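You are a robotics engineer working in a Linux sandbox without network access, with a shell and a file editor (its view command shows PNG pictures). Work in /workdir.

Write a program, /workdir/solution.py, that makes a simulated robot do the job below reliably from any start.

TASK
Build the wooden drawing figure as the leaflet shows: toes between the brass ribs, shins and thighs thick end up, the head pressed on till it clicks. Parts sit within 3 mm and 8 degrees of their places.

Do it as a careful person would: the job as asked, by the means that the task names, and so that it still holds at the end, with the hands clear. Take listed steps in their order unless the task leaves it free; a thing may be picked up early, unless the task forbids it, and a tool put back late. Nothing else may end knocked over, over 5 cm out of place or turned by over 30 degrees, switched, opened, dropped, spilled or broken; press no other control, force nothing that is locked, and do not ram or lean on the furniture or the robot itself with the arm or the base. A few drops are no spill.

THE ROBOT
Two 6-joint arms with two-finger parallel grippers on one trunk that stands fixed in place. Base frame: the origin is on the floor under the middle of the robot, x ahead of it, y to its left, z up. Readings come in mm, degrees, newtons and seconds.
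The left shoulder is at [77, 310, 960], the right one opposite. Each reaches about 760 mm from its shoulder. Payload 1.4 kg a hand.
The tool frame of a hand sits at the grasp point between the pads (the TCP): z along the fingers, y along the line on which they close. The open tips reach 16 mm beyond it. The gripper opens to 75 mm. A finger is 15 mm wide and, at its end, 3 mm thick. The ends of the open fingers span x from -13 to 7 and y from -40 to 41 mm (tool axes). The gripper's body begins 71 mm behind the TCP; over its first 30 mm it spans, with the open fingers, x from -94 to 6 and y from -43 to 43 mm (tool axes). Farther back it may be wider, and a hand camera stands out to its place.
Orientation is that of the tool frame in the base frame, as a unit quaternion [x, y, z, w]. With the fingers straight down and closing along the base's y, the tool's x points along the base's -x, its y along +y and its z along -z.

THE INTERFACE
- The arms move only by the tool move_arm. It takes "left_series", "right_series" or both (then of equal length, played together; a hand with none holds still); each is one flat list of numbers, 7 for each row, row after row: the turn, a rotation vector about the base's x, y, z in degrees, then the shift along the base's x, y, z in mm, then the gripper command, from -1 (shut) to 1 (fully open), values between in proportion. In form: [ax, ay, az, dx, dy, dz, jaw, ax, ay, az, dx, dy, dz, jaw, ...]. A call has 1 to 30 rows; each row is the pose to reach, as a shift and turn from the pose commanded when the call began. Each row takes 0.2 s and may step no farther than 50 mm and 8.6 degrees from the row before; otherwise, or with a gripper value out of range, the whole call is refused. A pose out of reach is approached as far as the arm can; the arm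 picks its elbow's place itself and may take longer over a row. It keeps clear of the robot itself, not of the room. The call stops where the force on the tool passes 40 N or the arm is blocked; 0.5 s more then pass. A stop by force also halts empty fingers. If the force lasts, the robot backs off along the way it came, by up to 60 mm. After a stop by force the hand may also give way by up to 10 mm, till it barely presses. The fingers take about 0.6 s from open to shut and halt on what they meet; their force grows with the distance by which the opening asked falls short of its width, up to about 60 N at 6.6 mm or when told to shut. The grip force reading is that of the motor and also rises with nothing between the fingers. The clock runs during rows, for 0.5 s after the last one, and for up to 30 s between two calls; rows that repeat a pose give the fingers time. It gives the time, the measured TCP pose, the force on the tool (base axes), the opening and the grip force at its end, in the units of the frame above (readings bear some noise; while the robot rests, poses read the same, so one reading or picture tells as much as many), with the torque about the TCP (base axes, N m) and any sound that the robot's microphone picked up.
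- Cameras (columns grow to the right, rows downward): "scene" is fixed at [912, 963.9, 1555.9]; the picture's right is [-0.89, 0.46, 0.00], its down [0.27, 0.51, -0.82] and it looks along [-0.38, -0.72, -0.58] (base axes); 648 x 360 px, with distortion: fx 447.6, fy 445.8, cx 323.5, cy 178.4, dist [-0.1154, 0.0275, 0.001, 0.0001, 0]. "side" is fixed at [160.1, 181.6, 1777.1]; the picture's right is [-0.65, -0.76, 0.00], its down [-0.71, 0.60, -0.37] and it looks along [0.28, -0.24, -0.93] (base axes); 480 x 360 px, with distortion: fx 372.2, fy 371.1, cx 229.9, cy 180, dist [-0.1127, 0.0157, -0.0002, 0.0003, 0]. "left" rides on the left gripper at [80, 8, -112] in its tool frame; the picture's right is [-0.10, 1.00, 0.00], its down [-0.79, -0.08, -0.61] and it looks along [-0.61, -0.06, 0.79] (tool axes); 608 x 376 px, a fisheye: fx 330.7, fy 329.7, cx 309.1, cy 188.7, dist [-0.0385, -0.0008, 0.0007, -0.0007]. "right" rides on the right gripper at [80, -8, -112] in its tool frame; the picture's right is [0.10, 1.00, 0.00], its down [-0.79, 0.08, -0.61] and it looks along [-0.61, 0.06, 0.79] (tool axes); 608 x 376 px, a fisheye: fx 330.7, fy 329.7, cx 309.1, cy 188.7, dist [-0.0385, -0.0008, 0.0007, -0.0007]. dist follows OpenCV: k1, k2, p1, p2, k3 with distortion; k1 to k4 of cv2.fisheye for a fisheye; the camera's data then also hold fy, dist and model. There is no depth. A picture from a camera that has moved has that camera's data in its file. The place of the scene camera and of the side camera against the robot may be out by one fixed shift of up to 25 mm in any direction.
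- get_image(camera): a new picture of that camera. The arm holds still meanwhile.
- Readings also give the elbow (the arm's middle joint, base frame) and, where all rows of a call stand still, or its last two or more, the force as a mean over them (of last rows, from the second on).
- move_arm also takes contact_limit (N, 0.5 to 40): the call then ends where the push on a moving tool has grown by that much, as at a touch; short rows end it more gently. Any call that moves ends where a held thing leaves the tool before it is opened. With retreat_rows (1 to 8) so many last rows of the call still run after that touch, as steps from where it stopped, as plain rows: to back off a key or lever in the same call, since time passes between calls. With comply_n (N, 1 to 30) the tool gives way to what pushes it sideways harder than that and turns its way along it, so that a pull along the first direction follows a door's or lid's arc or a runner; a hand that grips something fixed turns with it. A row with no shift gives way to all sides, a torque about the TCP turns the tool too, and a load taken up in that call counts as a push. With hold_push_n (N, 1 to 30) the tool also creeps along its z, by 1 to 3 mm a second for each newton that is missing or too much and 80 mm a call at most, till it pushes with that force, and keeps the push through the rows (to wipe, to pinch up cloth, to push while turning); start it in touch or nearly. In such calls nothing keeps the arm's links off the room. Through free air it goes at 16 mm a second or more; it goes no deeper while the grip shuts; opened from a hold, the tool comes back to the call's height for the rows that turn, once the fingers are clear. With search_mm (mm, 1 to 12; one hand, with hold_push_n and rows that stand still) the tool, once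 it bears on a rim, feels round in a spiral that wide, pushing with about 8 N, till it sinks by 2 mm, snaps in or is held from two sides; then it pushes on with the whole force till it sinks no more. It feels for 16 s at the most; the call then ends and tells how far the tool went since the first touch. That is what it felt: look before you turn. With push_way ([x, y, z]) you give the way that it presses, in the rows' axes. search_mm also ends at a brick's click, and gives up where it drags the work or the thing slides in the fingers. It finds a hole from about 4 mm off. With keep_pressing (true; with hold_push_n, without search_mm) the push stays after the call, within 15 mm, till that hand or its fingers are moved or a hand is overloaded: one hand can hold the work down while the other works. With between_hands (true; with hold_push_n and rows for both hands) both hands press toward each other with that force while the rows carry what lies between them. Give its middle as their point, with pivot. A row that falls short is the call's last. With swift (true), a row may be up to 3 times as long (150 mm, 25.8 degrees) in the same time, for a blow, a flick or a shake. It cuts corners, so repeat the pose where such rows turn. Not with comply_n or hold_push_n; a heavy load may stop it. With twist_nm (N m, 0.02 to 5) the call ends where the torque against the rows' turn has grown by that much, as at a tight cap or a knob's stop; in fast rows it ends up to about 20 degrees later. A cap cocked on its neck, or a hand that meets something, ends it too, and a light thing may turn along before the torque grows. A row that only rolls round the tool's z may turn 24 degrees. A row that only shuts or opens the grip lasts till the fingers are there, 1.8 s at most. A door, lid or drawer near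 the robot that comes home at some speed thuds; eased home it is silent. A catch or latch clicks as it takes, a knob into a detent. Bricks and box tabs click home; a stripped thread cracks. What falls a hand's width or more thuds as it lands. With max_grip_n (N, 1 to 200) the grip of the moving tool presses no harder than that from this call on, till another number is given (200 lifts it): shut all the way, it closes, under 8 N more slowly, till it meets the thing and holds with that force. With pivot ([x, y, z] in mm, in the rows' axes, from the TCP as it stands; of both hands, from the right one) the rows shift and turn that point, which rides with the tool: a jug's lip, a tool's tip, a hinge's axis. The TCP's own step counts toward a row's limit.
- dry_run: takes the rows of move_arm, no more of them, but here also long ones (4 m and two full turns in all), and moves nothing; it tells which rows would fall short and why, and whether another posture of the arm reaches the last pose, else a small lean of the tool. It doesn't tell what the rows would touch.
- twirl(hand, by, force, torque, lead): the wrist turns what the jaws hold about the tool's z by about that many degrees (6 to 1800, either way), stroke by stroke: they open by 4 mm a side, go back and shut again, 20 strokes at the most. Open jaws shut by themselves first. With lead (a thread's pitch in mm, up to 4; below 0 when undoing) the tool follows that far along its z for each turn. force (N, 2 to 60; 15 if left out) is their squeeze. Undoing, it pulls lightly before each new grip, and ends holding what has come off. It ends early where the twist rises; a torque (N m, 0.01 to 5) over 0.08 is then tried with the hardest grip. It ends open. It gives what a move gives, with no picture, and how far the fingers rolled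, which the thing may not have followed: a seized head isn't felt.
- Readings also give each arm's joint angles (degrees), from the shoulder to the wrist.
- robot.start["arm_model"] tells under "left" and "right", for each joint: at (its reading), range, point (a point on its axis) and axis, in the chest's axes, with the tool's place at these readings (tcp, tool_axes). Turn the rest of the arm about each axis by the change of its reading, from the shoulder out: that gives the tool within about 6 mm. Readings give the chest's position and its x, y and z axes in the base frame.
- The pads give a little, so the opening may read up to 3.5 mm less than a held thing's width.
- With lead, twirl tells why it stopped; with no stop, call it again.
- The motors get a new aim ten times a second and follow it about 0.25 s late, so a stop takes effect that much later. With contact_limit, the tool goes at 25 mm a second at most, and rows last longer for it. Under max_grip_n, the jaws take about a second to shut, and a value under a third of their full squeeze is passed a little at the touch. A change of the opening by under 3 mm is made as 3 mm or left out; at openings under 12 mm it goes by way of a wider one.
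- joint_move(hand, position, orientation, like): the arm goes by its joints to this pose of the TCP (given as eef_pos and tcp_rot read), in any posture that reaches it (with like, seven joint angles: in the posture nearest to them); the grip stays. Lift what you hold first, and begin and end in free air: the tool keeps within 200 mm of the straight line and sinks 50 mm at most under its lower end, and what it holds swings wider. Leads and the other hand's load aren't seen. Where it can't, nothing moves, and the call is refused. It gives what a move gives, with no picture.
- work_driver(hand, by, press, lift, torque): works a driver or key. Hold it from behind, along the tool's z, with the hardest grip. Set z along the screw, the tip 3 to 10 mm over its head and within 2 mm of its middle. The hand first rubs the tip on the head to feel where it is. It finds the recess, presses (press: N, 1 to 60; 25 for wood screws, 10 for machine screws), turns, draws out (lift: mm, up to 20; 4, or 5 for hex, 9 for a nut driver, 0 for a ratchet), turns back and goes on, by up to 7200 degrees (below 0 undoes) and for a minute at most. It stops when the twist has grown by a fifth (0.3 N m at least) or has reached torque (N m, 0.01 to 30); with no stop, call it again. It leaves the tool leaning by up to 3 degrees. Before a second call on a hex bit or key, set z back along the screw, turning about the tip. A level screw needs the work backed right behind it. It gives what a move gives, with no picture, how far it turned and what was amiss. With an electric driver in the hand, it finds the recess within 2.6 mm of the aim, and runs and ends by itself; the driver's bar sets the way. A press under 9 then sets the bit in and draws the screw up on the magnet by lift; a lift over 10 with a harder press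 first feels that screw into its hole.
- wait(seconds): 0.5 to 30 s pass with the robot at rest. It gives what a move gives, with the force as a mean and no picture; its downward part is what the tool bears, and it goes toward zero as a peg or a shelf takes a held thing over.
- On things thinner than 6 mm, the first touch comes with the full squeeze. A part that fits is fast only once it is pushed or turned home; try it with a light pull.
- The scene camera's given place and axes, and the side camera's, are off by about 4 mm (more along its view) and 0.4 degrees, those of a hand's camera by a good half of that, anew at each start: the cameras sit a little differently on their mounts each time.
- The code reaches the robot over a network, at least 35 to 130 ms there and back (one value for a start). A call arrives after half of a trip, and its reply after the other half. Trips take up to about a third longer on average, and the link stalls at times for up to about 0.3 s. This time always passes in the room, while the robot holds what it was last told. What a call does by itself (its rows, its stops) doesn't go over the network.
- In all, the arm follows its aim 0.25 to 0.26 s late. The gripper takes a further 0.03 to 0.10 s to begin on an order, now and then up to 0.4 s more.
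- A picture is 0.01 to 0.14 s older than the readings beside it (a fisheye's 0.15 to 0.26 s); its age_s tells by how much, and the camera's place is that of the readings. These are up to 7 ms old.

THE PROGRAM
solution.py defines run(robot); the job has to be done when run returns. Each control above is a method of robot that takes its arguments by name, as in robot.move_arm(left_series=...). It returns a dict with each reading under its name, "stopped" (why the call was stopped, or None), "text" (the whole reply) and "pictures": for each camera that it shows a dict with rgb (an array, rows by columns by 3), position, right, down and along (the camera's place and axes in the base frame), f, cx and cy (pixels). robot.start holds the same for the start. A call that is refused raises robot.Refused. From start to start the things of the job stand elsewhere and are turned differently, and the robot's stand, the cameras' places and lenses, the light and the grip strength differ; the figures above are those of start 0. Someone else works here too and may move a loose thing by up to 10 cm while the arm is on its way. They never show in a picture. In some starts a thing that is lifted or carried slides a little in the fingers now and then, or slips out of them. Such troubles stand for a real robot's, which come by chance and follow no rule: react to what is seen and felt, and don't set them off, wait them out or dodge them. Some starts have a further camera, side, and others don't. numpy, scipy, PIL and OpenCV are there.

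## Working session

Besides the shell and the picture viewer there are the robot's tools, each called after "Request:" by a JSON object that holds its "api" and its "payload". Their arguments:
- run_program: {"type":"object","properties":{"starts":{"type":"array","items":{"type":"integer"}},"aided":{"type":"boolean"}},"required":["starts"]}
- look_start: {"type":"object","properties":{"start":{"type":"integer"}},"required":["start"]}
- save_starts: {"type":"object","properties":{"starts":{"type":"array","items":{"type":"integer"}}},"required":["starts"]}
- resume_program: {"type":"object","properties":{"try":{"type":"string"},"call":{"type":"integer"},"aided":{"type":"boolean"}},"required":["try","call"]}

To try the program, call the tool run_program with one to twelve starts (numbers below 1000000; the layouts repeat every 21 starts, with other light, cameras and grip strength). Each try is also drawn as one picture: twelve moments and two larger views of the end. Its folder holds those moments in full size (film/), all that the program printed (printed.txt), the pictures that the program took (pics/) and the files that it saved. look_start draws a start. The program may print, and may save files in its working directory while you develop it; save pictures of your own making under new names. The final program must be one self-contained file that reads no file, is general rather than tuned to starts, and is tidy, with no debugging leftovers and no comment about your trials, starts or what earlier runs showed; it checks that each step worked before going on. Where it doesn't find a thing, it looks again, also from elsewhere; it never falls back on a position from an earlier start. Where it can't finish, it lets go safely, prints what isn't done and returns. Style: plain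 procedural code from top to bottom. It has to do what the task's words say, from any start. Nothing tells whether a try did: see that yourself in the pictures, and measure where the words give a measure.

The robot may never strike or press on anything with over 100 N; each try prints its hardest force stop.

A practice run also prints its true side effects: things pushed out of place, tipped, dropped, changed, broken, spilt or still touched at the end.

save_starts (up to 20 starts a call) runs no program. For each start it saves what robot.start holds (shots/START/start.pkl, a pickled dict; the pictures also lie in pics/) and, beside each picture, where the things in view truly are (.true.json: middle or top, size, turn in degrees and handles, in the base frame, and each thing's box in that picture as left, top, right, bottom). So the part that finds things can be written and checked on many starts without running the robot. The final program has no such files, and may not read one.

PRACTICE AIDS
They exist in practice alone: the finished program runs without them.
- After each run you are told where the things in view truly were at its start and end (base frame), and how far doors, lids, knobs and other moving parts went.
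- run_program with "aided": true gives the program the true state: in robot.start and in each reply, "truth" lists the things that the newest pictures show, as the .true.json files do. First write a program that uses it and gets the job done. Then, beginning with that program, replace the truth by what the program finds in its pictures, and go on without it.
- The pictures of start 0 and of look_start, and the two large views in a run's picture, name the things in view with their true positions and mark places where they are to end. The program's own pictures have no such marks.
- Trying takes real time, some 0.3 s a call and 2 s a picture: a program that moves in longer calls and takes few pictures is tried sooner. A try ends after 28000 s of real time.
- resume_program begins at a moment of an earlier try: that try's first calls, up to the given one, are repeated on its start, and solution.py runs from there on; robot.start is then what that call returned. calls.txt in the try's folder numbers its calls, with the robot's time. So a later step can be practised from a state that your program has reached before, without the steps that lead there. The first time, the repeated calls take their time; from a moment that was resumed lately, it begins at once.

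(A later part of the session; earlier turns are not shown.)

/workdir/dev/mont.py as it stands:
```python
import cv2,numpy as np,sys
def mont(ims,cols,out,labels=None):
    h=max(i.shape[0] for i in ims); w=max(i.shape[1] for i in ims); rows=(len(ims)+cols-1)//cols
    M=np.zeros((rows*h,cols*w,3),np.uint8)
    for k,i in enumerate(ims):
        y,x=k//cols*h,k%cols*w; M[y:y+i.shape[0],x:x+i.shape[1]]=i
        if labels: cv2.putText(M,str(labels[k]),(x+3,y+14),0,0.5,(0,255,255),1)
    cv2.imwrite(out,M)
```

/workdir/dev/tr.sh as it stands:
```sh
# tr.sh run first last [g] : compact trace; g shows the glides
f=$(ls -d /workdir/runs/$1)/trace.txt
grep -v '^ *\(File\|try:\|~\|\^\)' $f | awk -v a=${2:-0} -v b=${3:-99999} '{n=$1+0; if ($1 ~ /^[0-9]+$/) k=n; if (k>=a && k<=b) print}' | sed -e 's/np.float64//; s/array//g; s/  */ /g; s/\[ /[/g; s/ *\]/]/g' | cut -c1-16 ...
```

View /workdir/runs/037_start0/film.png

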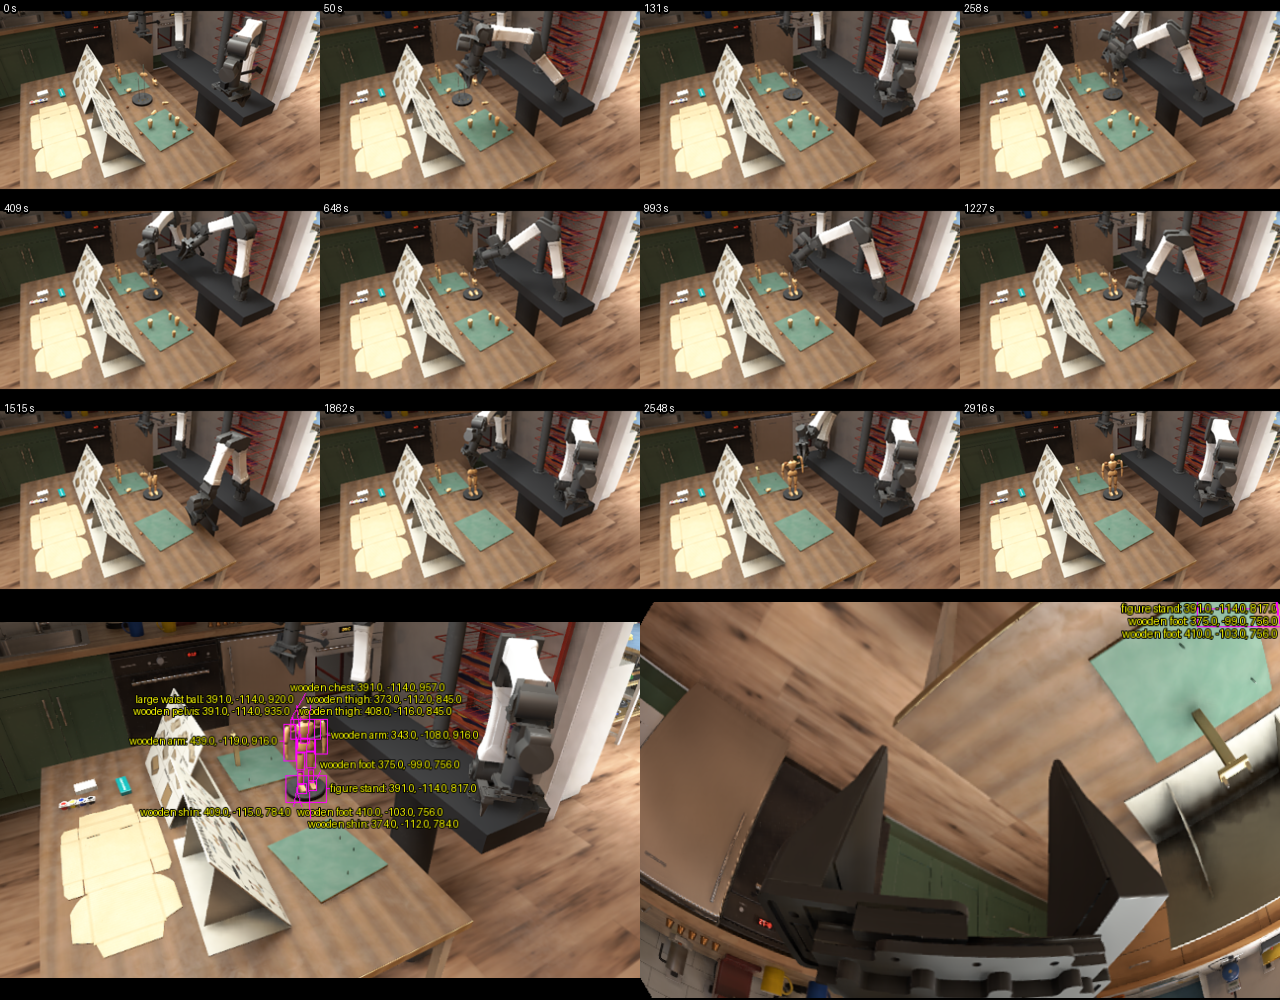

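```bash
cd /workdir; sh dev/tr.sh 037_start0 770 935; echo; sh dev/tr.sh 037_start7 392 430; echo; sh dev/tr.sh 037_start7 640 700; echo;  sh dev/tr.sh 037_start10 290 350; echo; sh dev/tr.sh 037_start10 860 1056
```

```text
 773 reach_for pelvis conf 0.67 [339.7 -368. 719.8] tilt 0.0 hd 150.9 [67] 
 779 width 3.8
 779 thread pelvis right pitch 24 stop 0
 789 fit_figure stand conf 0.49 [388.1 -110.1 720.9] tilt 0.2 hd 175.2 [53, 50, 42] 
 789 fit_hold pelvis conf 0.57 [384.7 -111.4 908.8] tilt 0.2 hd 175.1 [47, 63, 61] [166. 170.]
 789 in hand [-0. 0. -0.5] [-0.4 -0. -0.9] off [-3.8 0.5 13.2] [0. 0.2 0.5]
 803 fit_figure stand conf 0.53 [387.9 -110.4 721.6] tilt 0.1 hd 174.7 [62, 52, 43] 
 803 fit_hold pelvis conf 0.56 [388.4 -110.8 885.8] tilt 0.5 hd 175.1 [52, 60, 52] [132. 139.]
 803 in hand [-0.1 -0.2 0.] [-0.3 -0.4 -0.4] off [-0.4 -1.3 -10.5] [0.3 -0.4 0.5]
 806 ** PRINT Setback: the right arm finds no free way
 806 == recover
 817 fit_figure stand conf 0.53 [387.6 -110. 720.9] tilt 0.1 hd 174.4 [55, 47] 
 817 find_seated pelvis conf 0.61 [387.2 -110.1 874.9] tilt 0.0 hd 174.1 [60, 61] 
 817 seated pelvis h 0.4 twist -0.4 base -0.1 crooked 0.06 facing 174.5
 817 SEAT pelvis
 817 == advance waist 1
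 817 ** PRINT Setback: no waist is to be seen
 817 == recover
 903 find_stand stand conf 0.52 [387.6 -110.4 721.3] tilt 0.0 hd 176.3 [47, 51, 57, 57, 57, 67, 0, 0, 54, 51, 0, 43, 44] 
 903 find_stand stand conf 0.52 [387.6 -110. 720.9] tilt 0.1 hd 174.4 [48, 51, 57, 57, 58, 67, 0, 0, 55, 52, 0, 43, 43] 
 903 STOCK 26 [387.6 -110. 720.9] 174 [('arm', 538, -385, 0), ('arm', 538, -317, 0), ('chest', 323, -217, 34), ('head', 519, -205, 22), ('waist', 617, -305, 10)]
 903 == advance waist 1
 910 examine waist conf 0.64 [616.6 -305.8 720.3] tilt 0.4 hd -3.0 [59, 66] 
 910 take waist right pitch 36>36 w 26 stop 0 cost 2.4 seat [381.4 -112.7 921.3]
 916 reach_for waist conf 0.57 [616.4 -305.7 719.4] tilt 0.0 hd -3.1 [57] 
 922 width 25.0
 922 thread waist right pitch 36 stop 0
 933 fit_figure pelvis conf 0.59 [387.8 -109.5 874.6] tilt 0.0 hd 174.1 [59, 66, 48] 
 933 fit_hold waist conf 0.65 [385.5 -111.4 992.4] tilt 1.7 hd 69.3 [63, 56, 59] [106. 108.]
 933 in hand [0.1 -0.1 -0.7] [-1.4 -1.3 0.2] off [-2.7 -2.1 15.9] [1.6 -0.7 -0.]

 393 fit_figure stand conf 0.60 [467.4 -85.6 721.9] tilt 0.2 hd -74.4 [64, 56] 
 393 find_seated shin conf 0.50 [472. -103.1 757.6] tilt 0.5 hd -81.9 [39, 60] 
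 393 seated shin h 2.6 twist -7.4 base 0.1 crooked 0.00 facing -74.5
 393 SEAT shin
 393 == advance ball 2
 400 examine ball conf 0.64 [537.6 254.9 729.8] tilt 2.5 hd 1.7 [65, 56] 
 400 take ball left pitch 42>42 w 18 stop 8 cost 2.2 seat [457.4 -62.3 812.3]
 404 reach_for ball conf 0.05 [537.7 255.2 729.4] tilt 0.0 hd 1.6 [5] 
 404 ** PRINT Setback: the ball has moved
 404 == recover
 407 == advance ball 2
 413 examine ball conf 0.64 [537.7 254.6 730.1] tilt 2.0 hd 7.6 [66, 55] 
 413 take ball left pitch 54>54 w 18 stop 0 cost 2.1 seat [456. -60.9 810.6]
 418 reach_for ball conf 0.62 [537.7 254.5 729.4] tilt 0.0 hd 7.6 [62] 
 424 width 16.5
 424 thread ball left pitch 54 stop 0

 640 examine ball conf 0.70 [371.6 225.3 721.7] tilt 4.0 hd 2.1 [74, 59] 
 640 take ball left pitch 36>36 w 18 stop 4 cost 3.0 seat [458.2 -64.8 879.9]
 644 reach_for ball conf 0.58 [371.3 225.3 721.] tilt 0.0 hd 2.3 [58] 
 653 width 16.5
 653 thread ball left pitch 36 stop 4
 663 fit_figure stand conf 0.58 [469.4 -83.2 722.9] tilt 0.3 hd -74.0 [63, 54, 52] 
 663 fit_hold ball conf 0.29 [455.8 -64.7 913.] tilt 19.8 hd 53.7 [29, 13, 31] [23. 37.]
 663 ** PRINT Setback: the ball isn't seen in the hand
 663 == recover
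 667 == advance ball 2
 667 thread ball left pitch 56 stop 4
 678 fit_figure stand conf 0.52 [465.4 -76.9 720.5] tilt 0.6 hd -73.8 [29, 60, 66] 
 678 fit_hold ball conf 0.36 [461.9 -67.9 907.7] tilt 7.1 hd 15.8 [29, 38, 35] [36. 49.]
 678 in hand [1.5 0.1 -0.3] [3.6 4.7 -4.5] off [0.2 -8.5 12.5] [1.9 6.8 0.]

 291 fit_figure stand conf 0.53 [512.3 -56.8 720.2] tilt 0.1 hd 86.4 [37, 70, 51] 
 291 fit_hold shin conf 0.67 [508.9 -78.6 906.5] tilt 0.7 hd -32.8 [72, 59, 54] [119. 119.]
 291 in hand [-0.8 -0.2 0.8] [-0.4 -0.4 -0.6] off [-3. -4.4 11.5] [-0.7 0. 0.]
 311 fit_figure stand conf 0.50 [512.3 -57.7 719.6] tilt 0.7 hd 86.9 [49, 54, 48] 
 311 fit_hold shin conf 0.54 [508.5 -76.9 888.8] tilt 11.6 hd -38.1 [60, 43, 46] [73. 90.]
 311 in hand [0.5 0.4 -1.5] [4.2 12.7 1.9] off [-3.8 -1.9 -5.8] [-5. 10.5 -0.]
 312 == advance shin 2
 312 ** PRINT Setback: no grip gets a shin to its place
 312 == recover
 315 == advance shin 2
 315 thread shin right pitch 60 stop 0
 325 fit_figure stand conf 0.56 [512.9 -59.8 719.5] tilt 0.8 hd 88.4 [51, 66, 48] 
 325 fit_hold shin conf 0.52 [508.5 -40.9 902.8] tilt 5.6 hd -2.0 [49, 51, 47] [58. 70.]
 325 in hand [2.2 -0. -0.4] [-1.1 5.1 -0.7] off [-6.4 -0.2 8.1] [-0.1 5.6 0.]
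 341 fit_figure stand conf 0.54 [511.1 -59.8 718.5] tilt 0.4 hd 87.3 [55, 59, 44] 
 341 fit_hold shin conf 0.48 [513. -41.8 884.] tilt 0.5 hd -4.4 [50, 33, 47] [62. 62.]
 341 in hand [1.2 -0.3 -1.6] [2. 0.1 1.5] off [2.7 -0.1 -9.3] [0.5 -0. -0.]
 344 !! None heard: thud

 868 fit_figure pelvis conf 0.66 [509.9 -57.9 876.2] tilt 0.1 hd 86.3 [64, 65, 63] 
 868 fit_hold waist conf 0.59 [510.2 -60.2 991.6] tilt 3.4 hd -28.8 [60, 42, 56] [70. 75.]
 868 in hand [-0. -0.1 -0.5] [-3.8 3. -1.3] off [0.3 -1.5 13.4] [-3.4 0.5 0.]
 886 fit_figure pelvis conf 0.62 [510.8 -57.3 877.] tilt 0.5 hd 85.1 [64, 58, 58] 
 886 fit_hold waist conf 0.27 [516.7 -49.9 969.1] tilt 27.8 hd -31.9 [41, 15, 26] [58. 74.]
 886 ** PRINT Setback: the waist isn't seen in the hand
 886 == recover
 890 == advance waist 1
 890 thread waist right pitch 53 stop 0
 900 fit_figure pelvis conf 0.53 [515.4 -59.2 874.4] tilt 0.5 hd 85.6 [42, 63, 58] 
 900 fit_hold waist conf 0.34 [512. -59.6 993.6] tilt 5.4 hd -15.4 [29, 31, 38] [52. 47.]
 900 in hand [-0.5 -0.9 -0.2] [-3.9 -4.1 1.2] off [-3.4 0. 17.2] [5.1 1.8 0.]
 928 fit_figure pelvis conf 0.58 [510.4 -55.7 874.5] tilt 0.4 hd 84.0 [61, 64, 45] 
 928 fit_hold waist conf 0.49 [510.6 -70.9 993.6] tilt 32.4 hd -9.5 [56, 55, 15] [56. 81.]
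 928 in hand [3.5 1.9 -7.8] [-6. 32.5 -4.3] off [-0.5 -14.4 17.] [-31. 9.6 -0.1]
 928 == advance waist 1
 928 thread waist right pitch 82 stop 0
 939 fit_figure pelvis conf 0.63 [510.9 -57.1 875.5] tilt 0.6 hd 81.3 [64, 50, 66] 
 939 fit_hold waist conf 0.57 [510.9 -57.5 990.5] tilt 0.8 hd -22.8 [61, 39, 53] [79. 67.]
 939 in hand [0.1 0.3 -0.3] [4.6 -0.2 -0.] off [-0.6 0.5 12.9] [-0.2 -0.7 -0.]
 953 fit_figure pelvis conf 0.64 [510.8 -57.1 876.6] tilt 0.7 hd 86.3 [67, 58, 59] 
 953 fit_hold waist conf 0.33 [514.3 -51.7 967.6] tilt 32.3 hd -27.6 [56, 19, 25] [56. 69.]
 953 in hand [-0.8 0.2 2.9] [3.1 -32.5 2.6] off [4.1 7.6 -11.2] [28.2 -15.8 0.2]
 954 == advance waist 1
 954 thread waist right pitch 49 stop 0
 965 fit_figure pelvis conf 0.59 [510.5 -55.7 874.2] tilt 0.7 hd 85.2 [57, 49, 65] 
 965 fit_hold waist conf 0.37 [508.2 -59.1 992.4] tilt 3.3 hd -18.8 [48, 12, 37] [53. 49.]
 965 in hand [-0.2 0.6 0.9] [-0.3 2.7 1.7] off [-2.1 -2.7 16.] [-1.8 2.7 -0.]
 979 fit_figure pelvis conf 0.61 [510.2 -57.9 875.] tilt 0.3 hd 88.2 [62, 55, 60] 
 979 fit_hold waist conf 0.22 [509.7 -58.9 964.] tilt 5.0 hd -14.4 [17, 25, 23] [22. 34.]
 979 ** PRINT Setback: the waist isn't seen in the hand
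 979 == recover
 983 == advance waist 1
 983 set_down right [405.7 82. 747.]
 989 == advance waist 1
 997 examine waist conf 0.68 [410.6 87.7 729.1] tilt 2.5 hd -25.1 [67, 65] 
 997 take waist right pitch 54>54 w 26 stop 8 cost 2.2 seat [502.7 -61.5 916.2]
1003 reach_for waist conf 0.68 [410.5 87.9 728.7] tilt 0.0 hd -25.1 [68] 
1009 width 24.2
1009 thread waist right pitch 54 stop 8
1019 fit_figure pelvis conf 0.63 [512.9 -58.5 875.] tilt 0.2 hd 90.1 [67, 60, 56] 
1019 fit_hold waist conf 0.59 [509.6 -56.8 988.7] tilt 2.9 hd -40.4 [69, 42, 49] [74. 77.]
1019 in hand [-1.1 0.5 0.9] [-6. 2.3 -3.9] off [-3.3 1.9 11.7] [-1. 2.8 -0.]
1040 fit_figure pelvis conf 0.51 [512.5 -57.8 878.6] tilt 0.5 hd 92.8 [51, 49, 51] 
1040 fit_hold waist conf 0.49 [512. -58.5 966.2] tilt 1.0 hd -39.0 [55, 42, 30] [46. 45.]
1040 in hand [-0. 0.2 -0.1] [-0.6 -0.8 -1.3] off [0.4 -0.2 -14.3] [-0.6 -0.8 -0.]
1051 fit_figure pelvis conf 0.52 [511.1 -58.7 876.] tilt 0.4 hd 91.8 [50, 52] 
1051 find_seated waist conf 0.54 [511.8 -59.4 903.3] tilt 2.7 hd 84.9 [51, 54] 
1051 seated waist h -0.3 twist -2.0 base 4.9 crooked 0.00 facing 86.9
1051 SEAT waist
1051 == advance chest 1
1051 take chest right pitch 54>54 w 32.4 stop 0 cost 1.0 seat [510.9 -64.3 952.3]
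1055 reach_for chest conf 0.05 [354.2 -440.8 720.3] tilt 0.0 hd 118.0 [5] 
1055 ** PRINT Setback: the chest has moved
1055 == recover
```

```bash
cd /workdir; cat src/g_plan.py
```

```text
# ---------------------------------------------------------------- keeping clear of things

FOREARM = shape([box((-95, -25), (-38, 38), (-35, 275)), box((-40, 38), (-42, 42), (-40, 40))], step=10)
WRIST = shape([box((-75, 35), (-38, 38), (-32, 106))], step=10)
TRUNK = SimpleNamespace(form=shape([box((-60, 170), (-418, 418), (600, 933))], step=25), T=np.eye(4))
MAT_EDGE = shape([box((-127, 127), (-112, 112), (-20, 9))], step=6)


def body(arm, q, opening):
    """The arm's solids at these joint angles, the fingers first."""
    frames = links(arm, q)
    return hand_solids(frames[6], opening) + [(CAMERA, frames[6] @ arm.mount), (WRIST, frames[3]), (FOREARM, frames[2])]


def other_arm(world, arm):
    return world.arms[arm is world.arms[0]]


def arm_things(arm):
    return as_things(body(arm, joints_now(arm), arm.width) + ([(arm.held.form, hand_pose(arm) @ arm.held.in_hand)] if arm.held else []))


def standing(world, but=None):
    return without_item(world.leaflets + world.fixed + [world.stand] + world.built + world.loose, but)


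def gaps(solids, obstacles, far=20.0):
    """For each posture in a stack: the least distance between the solids and the obstacles, up to far."""
    least = np.full(len(solids[0][1]), far)
    middles, radii = np.array([middle(other) for other in obstacles]), np.array([other.form.radius for other in obstacles])
    for form, T in solids:
        near = distance_to(form, carry(inv(T), middles)) - radii < least[:, None]
        for k in np.flatnonzero(near.any(0)):
            rows = np.flatnonzero(near[:, k])
            relative = inv(obstacles[k].T) @ T[rows]
            for a, b, M in ((form, obstacles[k].form, relative), (obstacles[k].form, form, inv(relative))):
                points = carry(M, a.cloud)
                close = np.nonzero(np.maximum(b.bounds[0] - points, points - b.bounds[1]).max(-1) < least[rows, None])
                np.minimum.at(least, rows[close[0]], distance_to(b, points[close]))
    return least


def bottoms(solids):
    return np.min([(T[..., 2, :3] @ form.corners.T).min(-1) + T[..., 2, 3] for form, T in solids], 0)


def ground_gaps(world, solids):
    return np.minimum(bottoms(solids) - world.table, gaps(solids, as_things([(MAT_EDGE, mat.T) for mat in world.mats])))


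def room(world, arm, q, opening, obstacles):
    """The arm's clearance in each posture. Its fingertips may go nearer to the table than the rest."""
    solids = body(arm, q, opening)
    return np.min([gaps(solids, obstacles + [TRUNK]), ground_gaps(world, solids[:2]) + 2.5, ground_gaps(world, solids[2:]) - 1.5], 0)


def travel_room(world, arm, q):
    other = arm_things(other_arm(world, arm))
    least = np.minimum(room(world, arm, q, arm.width, standing(world)), gaps(body(arm, q, arm.width), other, 45.0) - 25)
    if arm.held:
        load = [(arm.held.form, tool(arm, q) @ arm.held.in_hand)]
        least = np.min([least, gaps(load, standing(world) + other + [TRUNK]), ground_gaps(world, load)], 0)
    return least


def route(world, arm, goal):
    """The shortest way through a few joint postures that keeps clear of everything, or None."""
    ends = np.array([joints_now(arm), goal])
    hands, end_room = tool(arm, ends), travel_room(world, arm, ends)
    backed = [raised(hands, up) @ pose((0, 0, -back)) for up, back in ((30, 0), (70, 0), (130, 0), (0, 40), (30, 70), (80, 60), (0, 110))]
    spread = np.vstack([joints_for(arm, np.vstack(backed)), for_side(arm, SURVEY), [for_side(arm, HOME)],
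                        np.repeat(ends, 25, 0) + world.dice.normal((0, -15, 0, 0, 0, 0), (15, 12, 15, 20, 15, 25), (50, 6))])
    nodes = np.vstack([ends, spread[freedom(arm, spread) > 2]])
    costs, checked = norm((nodes[:, None] - nodes) * (8, 7, 6, 4, 3, 2)) + 30, set()
    for attempt in range(150):
        lengths, before = sparse.csgraph.dijkstra(costs, indices=1, return_predecessors=True)
        if not np.isfinite(lengths[0]):
            break
        way = [0]
        while way[-1] != 1:
            way.append(before[way[-1]])
        leg = next((leg for leg in zip(way, way[1:]) if leg not in checked), None)
        if leg is None:
            return nodes[way[1:]]
        steps = in_steps(arm, nodes[list(leg)], 10)
        from_ends = norm(tool(arm, steps)[:, None, :3, 3] - hands[:, :3, 3])
        checked.add(leg)
        if (travel_room(world, arm, steps) < np.minimum((end_room - 2 + 0.1 * from_ends).min(1), 15)).any():
            costs[leg], costs[leg[::-1]] = np.inf, np.inf
            if attempt == 0:
                costs[2 + np.flatnonzero(travel_room(world, arm, nodes[2:]) < 8)] = np.inf
    return None


# ---------------------------------------------------------------- choosing grips

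def grips_at(place, headings, width, cost=0.0, lean=(0, 0, 0)):
    """Hand poses in a part's frame that close on a place: from all round the line of closing, deep in the jaws or at their tips."""
    return [SimpleNamespace(T=pose(place, lean) @ spin("z", heading) @ spin("y", 180 - pitch) @ pose(np.negative(at)), at=at, width=width, cost=cost + shallow)
            for heading in headings for pitch in np.arange(-180, 180, 6) for at, shallow in (((-1.5, 0, 5), 0), ((0, 0, 10), 0.3), ((1.2, 0, 12.5), 1))]


def end_to_end(length):
    return grips_at((0, 0, length / 2), [0], length, 4, (90, 0, 0))


GRIPS = {"foot": grips_at((0, -4, 7.5), (90, 270), 18) + grips_at((0, -18, 6), (90, 270), 17, 5) + grips_at((0, -13.6, 5), (0, 180), 45, 8),
         "shin": grips_at((0, 0, 30.6), [0], 17.4) + end_to_end(41),
         "ball": grips_at((0, 0, 6.4), [0], 18) + grips_at((0, 0, 6.4), [0], 18, 3, (25, 0, 0)) + end_to_end(12.8),
         "thigh": grips_at((0, 0, 39), [0], 26.4) + end_to_end(54),
         "pelvis": grips_at((0, 0, 12), [0], 29.4) + grips_at((0, 0, 55), (0, 90), 4.8, 0.5),
         "waist": grips_at((0, 0, 8), [0], 26) + grips_at((0, 0, 8), [0], 26, 3, (25, 0, 0)) + end_to_end(16),
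         "chest": grips_at((0, 0, 31), [0], 32.4) + grips_at((0, 0, 56.5), (30, 60, 90, 120, 150), 12.2, 3) + end_to_end(58),
         "arm": grips_at((0, 0, 7.3), (0, 180), 21.6) + grips_at((0, 0, 7.3), (-25, 25, 155, 205), 21.6, 5) + grips_at((15.5, 0, 0), (0, 180), 16.8, 1.5)
         + grips_at((23.1, 0, -35), np.arange(0, 360, 15), 12.9, 2, (0, -11.8, 0)),
         "head": grips_at((0, 0, 20), [0], 26.8) + end_to_end(36)}
ALL_ROUND = spin("z", np.arange(0, 360, 15))
SAME = {"foot": spin("z", [0]), "arm": spin("z", [0]), "pelvis": spin("z", [0, 180]), "chest": spin("z", [0, 180]),
        "shin": ALL_ROUND, "thigh": ALL_ROUND, "head": ALL_ROUND,
        **{kind: np.vstack([ALL_ROUND, turned_about(FORMS[kind].middle, OVER) @ ALL_ROUND]) for kind in ("ball", "waist")}}


def nearest_fit(item, T):
    """Of the poses that are as good as T for a part, the one that it has to turn least for."""
    turns = turn_of(T @ SAME[item.kind] @ inv(item.T))
    k = norm(turns).argmin()
    return turned_about(T[:3, 3], -turns[k] * UP * (item.kind in ROUND)) @ T @ SAME[item.kind][k]


@cache
def usable_grips(kind):
    """The grips in which the hand doesn't hit the part, even if it is a little off; passes is how far up the bore's line a rod gets before it meets the hand."""
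    usable, rods, errors = [], np.arange(-20, 161, 4), pose([(0, 0, 0), (0, 0, 0), (2.5, 0, 0), (-2.5, 0, 0), (0, 0, 2.5)])
    for grip in GRIPS[kind]:
        solids = hand_solids(grip.T @ errors, grip.width + np.array([SLACK, 0, 0, 0, 0]))
        if (gaps(solids, [thing(kind, np.eye(4))], 3.0) > (2.5, -0.8, -0.8, -0.8, -0.8)).all():
            met = np.min([distance_to(form, carry(inv(T[1]), rods[:-1, None] * UP)) for form, T in solids], 0) < 4
            usable.append(changed(grip, passes=rods[np.r_[met, True].argmax()]))
    return usable


def way_off(kind, grip, hand):
    """The direction in which the open hand gets clear of a part: upward if it can, else backward."""
    solids = hand_solids(raised(hand, np.arange(0, RISE + 1, 4)), grip.width + SLACK)
    return UP if gaps(solids, [thing(kind, hand @ inv(grip.T))], 3.0).min() > 2.4 else -hand[:3, 2]


def free_spots(world, item):
    """Roomy, bare places, well inside what is known to be table, where a part could be set down."""
    known = np.vstack([carry(mat.T, mat.form.corners)[:, :2] for mat in world.mats] + [place[None, :2] for place in world.vacated])
    fence, grid = ConvexHull(known).equations, table_grid(2)[::6, ::6][cv2.dilate(world.marks, disc(17))[::6, ::6] < 0.25 + 0.2 * world.setbacks]
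    grid = grid[(grid @ fence[:, :2].T + fence[:, 2]).max(1) < -5]
    levels = surface(world, grid[:, None] + lattice((-1, 0, 1), (-1, 0, 1)) * (12 + min(item.form.radius, 35)))
    grid = np.c_[grid, levels[:, 4]][np.ptp(levels, axis=1) == 0]
    space = np.min([distance_to(other.form, carry(inv(other.T), grid + 8 * UP)) for other in standing(world, item)], 0)
    grid, scores, spots = grid[space > 40], (np.minimum(space, 110) - 0.1 * np.abs(grid[:, 1]) - 0.1 * grid[:, 0])[space > 40], []
    while len(spots) < 8 and len(grid):
        spots.append(grid[scores.argmax()])
        grid, scores = grid[norm(grid - spots[-1]) > 80], scores[norm(grid - spots[-1]) > 80]
    return spots


def rest_poses(world, item, on_its_side):
    """Poses in which a part could be set down: upright, as it lay before, and on its side if that is asked for or it can't stand."""
    spots, turns = pose(np.reshape(free_spots(world, item), (-1, 1, 3))), lying(item.kind)
    upright, others = turns[turns[:, 2, 2] > 0.99][:20 // min(len(SAME[item.kind]), 2)], turns[np.abs(turns[:, 2, 2]) < 0.2]
    if item.kind == "arm":
        others = np.vstack([others[::4] @ spin("z", roll) for roll in ((0, -50, 50) if on_its_side else [0])])
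    else:
        others = others[::2] if on_its_side else others[:0]
    lay = thing(item.kind, item.T if item.lay is None else item.lay)
    if lay.T[2, 2] < 0.99 and lowest(lay) < world.table + 14:
        others = np.vstack([others, spin("z", np.arange(0, 360, 36)) @ lay.T])
    return [*(spots @ upright).reshape(-1, 4, 4), *(spots[:3] @ on_floor(item.form, others)).reshape(-1, 4, 4)]


def least_room(world):
    return 2.4 - 0.5 * min(world.setbacks, 3)


def may_hold(world, arm, item, hands, openings):
    """The arm's clearance with the hand in each of these poses; none out of reach."""
    q, space = joints_for(arm, hands), np.zeros(len(hands))
    usable = freedom(arm, q) > 2
    space[usable] = room(world, arm, q[usable], np.broadcast_to(openings, len(q))[usable], standing(world, item))
    return space * (space > least_room(world))


def try_hold(world, arm, item, grip, hand, top, place):
    """Checks the hand's ways to and from a hold at the part's own place (0), its seat (1) or another. Gives its cost and how far above it the hand has to stop."""
    heights, way = np.linspace(top, 0, int(top / 4) + 2), way_off(item.kind, grip, hand)
    space = np.minimum.accumulate(may_hold(world, arm, item, raised(hand, heights), grip.width + SLACK * (way is UP)))
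    if way is not UP:
        space = np.minimum(space, may_hold(world, arm, item, pose(np.linspace(0, RISE, 11)[:, None] * way) @ hand, grip.width + SLACK).min())
    if place == 0 and on_pin(item):
        space = np.minimum(space, may_hold(world, arm, item, raised(straightened(item, hand), heights), grip.width).min())
    may_stop = (space > 0) & ((heights == 0) | (place == 1 and way is UP) & (heights <= top - HOVER - 30))
    costs = np.where(may_stop, 6 / np.clip(space, 0.5, 6) - 1 + 0.03 * heights + (way is not UP), np.inf)
    return costs.min(), heights[costs.argmin()]


def first_guess(world, arm, item, place, in_part, top, most_askew):
    """For each of these hand poses on a part at a place: the cost of the arm's posture; infinite out of reach or where the table is in the way."""
    upward, costs = place[2] @ in_part, np.full(in_part.shape[:2], np.inf)
    sane = (upward[..., 2] < 0.3) & (np.abs(upward[..., 1]) < most_askew)
    hands, floor = place @ in_part[sane], min(surface(world, place[:3, 3]), lowest(thing(item.kind, place))) + least_room(world)
    solids = hand_solids(hands, 30) + [(CAMERA, hands @ arm.mount)]
    clear = (bottoms(solids[:2]) + 2.5 > floor) & (bottoms(solids[2:]) - 1.5 > world.table + least_room(world))
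    sane[sane], hands = clear, hands[clear]
    free = np.min([freedom(arm, joints_for(arm, raised(hands, height))) for height in (top, max(top - RISE, 0))], 0)
    costs[sane] = np.where(free > 2, 8 / np.maximum(free, 2) + 2 * np.abs(hands[:, 2, 1]), np.inf)
    return costs


def cheapest_chain(costs, grip_cost, detours, goals):
    """The holds (arm, place, grip, turn) of the cheapest carries from place 0 to one of the goals, and their cost."""
    holds = costs.min(-1) + grip_cost / 2
    onward, legs = np.where(goals, 0, np.inf), []
    for _ in range(detours + 1):
        ahead = holds + onward[:, None]
        total = (holds + ahead.min(1)[:, None]).transpose(1, 0, 2).reshape(len(onward), -1)
        legs.insert(0, (total.argmin(1), ahead.argmin(1)))
        onward = np.r_[np.inf, np.inf, total.min(1)[2:]]
    here, chain = 0, []
    for choice, target in legs:
        a, g = divmod(choice[here], len(grip_cost))
        chain += [(a, place, g, costs[a, place, g].argmin()) for place in (here, target[a, g])]
        here = target[a, g]
    return chain, total[0].min()


def plan_move(world, item, seat, detours, later=None):
    """The cheapest way to get a part to a seat, with so many stops on the table; with no seat, to any free spot. Gives its first carry, or None.
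    later: the world in which the part is to go on from its first stop."""
    holder, later = next((arm for arm in world.arms if arm.held is item), None), later or world
    grips = ([changed(item.grip, T=inv(item.in_hand))] if holder else []) + usable_grips(item.kind)
    grip_cost, passes, widths = np.array([(grip.cost + world.setbacks * world.dice.random(), grip.passes, grip.width) for grip in grips]).T
    places = np.array([item.T, seat_pose(later, seat) if seat else item.T] + (rest_poses(later, item, detours != 1) if detours or not seat else []))
    tops, number = np.r_[item.rise, seat.lift + HOVER if seat else RISE, np.full(len(places) - 2, RISE)], np.arange(len(places))
    in_part = SAME[item.kind] @ np.array([grip.T for grip in grips])[:, None]
    costs = np.float32([[first_guess(world, arm, item, place, in_part, top, 0.7 if n < 2 else 0.5) for n, place, top in zip(number, places, tops)] for arm in world.arms])
    early_stop = np.where(passes > 0, 0.02 * np.maximum(tops[1] - HOVER - passes, 0), np.inf)
    costs[:, 1] += early_stop[:, None]
    costs[:, 2:] += 4 * (places[2:, 2, 2] < 0.99)[:, None, None]
    stops, screened = np.full_like(costs, np.nan), np.zeros(costs.shape, bool)
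    if holder:
        costs[:, 0], hold = np.inf, (int(holder is world.arms[1]), 0, 0, 0)
        costs[hold], stops[hold] = 0, 0
    for tried in range(600):
        chain, cost = cheapest_chain(np.where(np.isnan(stops), costs + 0.01 * tried, costs), grip_cost, detours, number == 1 if seat else number > 1)
        if not np.isfinite(cost):
            break
        hold = next((hold for hold in chain if np.isnan(stops[hold])), None)
        if hold is None:
            start, end = [places[place] @ in_part[g, t] for _, place, g, t in chain[:2]]
            return SimpleNamespace(arm=world.arms[chain[0][0]], item=item, seat=None if detours else seat, grip=grips[chain[0][2]], cost=cost,
                                   start=start, end=end, stop=stops[chain[1]])
        a, place, g, t = hold
        scene, arm = later if place else world, world.arms[a]
        extra, stops[hold] = try_hold(scene, arm, item, grips[g], places[place] @ in_part[g, t], tops[place], place)
        costs[hold] += max(extra - (early_stop[g] if place == 1 else 0), 0)
        if extra == np.inf:
            rivals = np.where(screened[a, place], np.inf, costs[a, place] + grip_cost[:, None])
            g, t = np.nonzero(rivals < np.sort(rivals, None)[100])
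            highest_stop = max(tops[1] - HOVER - 30, 0) * (place == 1)
            blocked = may_hold(scene, arm, item, raised(places[place], highest_stop) @ in_part[g, t], widths[g] + SLACK) == 0
            screened[a, place, g, t], costs[a, place, g[blocked], t[blocked]] = True, np.inf
    return None


# for each kind: the spots to push at, the best first; along which of its axes; and how far past the goal
NUDGES = {"foot": ([(0, -26, 5.2), (0, -35, 3.5)], 0, 2.3), "chest": ([(40, 0, 23)], 1, 0.6), "arm": ([(0, 0, 3)], 1, 0.3)}
TIPS = np.array([spin("z", heading) @ spin("y", pitch) @ spin("z", roll) @ pose((0, 0, -13))
                 for heading, pitch, roll in lattice(np.arange(0, 360, 15), np.arange(93, 256, 9), (-20, 0, 20))])
TIPS = raised(TIPS, -bottoms(hand_solids(TIPS, 1)[:2]))


def nudges_at(world, arm, item, same, spot):
    """Ways in which an arm's nearly shut fingertips can push at a spot of a seated part till that sits straight, the easiest postures first."""
    (_, axis, past), goal, shifts = NUDGES[item.kind], thing(item.kind, settled(world, item.seat, True) @ same), np.arange(45, 0, -0.5)
    out = goal.T[:3, axis] * np.sign((carry(item.T @ same, spot) - carry(goal.T, spot)) @ goal.T[:3, axis])
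    costs = first_guess(world, arm, item, goal.T, pose(spot) @ TIPS[:, None], RISE, 1)[:, 0]
    for k in np.argsort(costs)[:np.isfinite(costs).sum()]:
        hands = pose(np.outer(shifts, out)) @ goal.T @ pose(spot) @ TIPS[k]
        touch, start = [(gaps(hand_solids(hands, 1), [part], 5.0) < gap).argmax() for part, gap in ((goal, 0), (item, 3.5))]
        end, grip = pose(-past * (1 + 0.4 * item.nudges) * out) @ hands[touch], SimpleNamespace(T=inv(item.T) @ hands[start], width=1 - SLACK)
        at_tips = distance_to(goal.form, carry(inv(goal.T) @ hands[touch], (0, 0, 12))) < 7.5
        if 0 < start < touch and at_tips and may_hold(world, arm, item, end[None], 1)[0]:
            if (cost := costs[k] + try_hold(world, arm, item, grip, hands[start], RISE, 2)[0]) < np.inf:
                yield SimpleNamespace(arm=arm, item=item, grip=grip, start=hands[start], end=end, cost=cost)


def plan_nudge(world, item):
    for spot in NUDGES[item.kind][0]:
        if plans := [plan for arm, same in product(world.arms, SAME[item.kind]) for plan in islice(nudges_at(world, arm, item, same, spot), 15)]:
            return min(plans, key=lambda plan: plan.cost)
    return None


def foreseen(world, step):
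    """The world with the figure built up to a step."""
    later = changed(world, built=list(world.built))
    while (seat := open_seats(later)[0]) is not step[0]:
        later.built.append(thing(seat.kind, seat_pose(later, seat)))
        later.built[-1].seat = seat
    return later
```

```bash
cd /workdir; cat dev/vs.py; python3 dev/vs.py 037_start7 0400 0404 0413 0418 0663_fit_hold 0678_fit_hold; cp /tmp/v.png /tmp/v1.png; python3 dev/vs.py 037_start10 0868_fit_hold 0886_fit_hold 0900_fit_hold 0928_fit_hold 0939_fit_hold 0953_fit_hold 0965_fit_hold 0979_fit_hold; cp /tmp/v.png /tmp/v2.png
```

```text
import sys,glob,cv2,os
sys.path.insert(0,'/workdir/dev')
from mont import mont
d=glob.glob('/workdir/runs/'+sys.argv[1])[0]; fs=sorted(f for p in sys.argv[2:] for f in glob.glob(d+'/v'+p+'*.jpg'))
mont([cv2.imread(f) for f in fs],2 if len(fs)>1 else 1,'/tmp/v.png',[os.path.basename(f)[1:-4] for f in fs])
```

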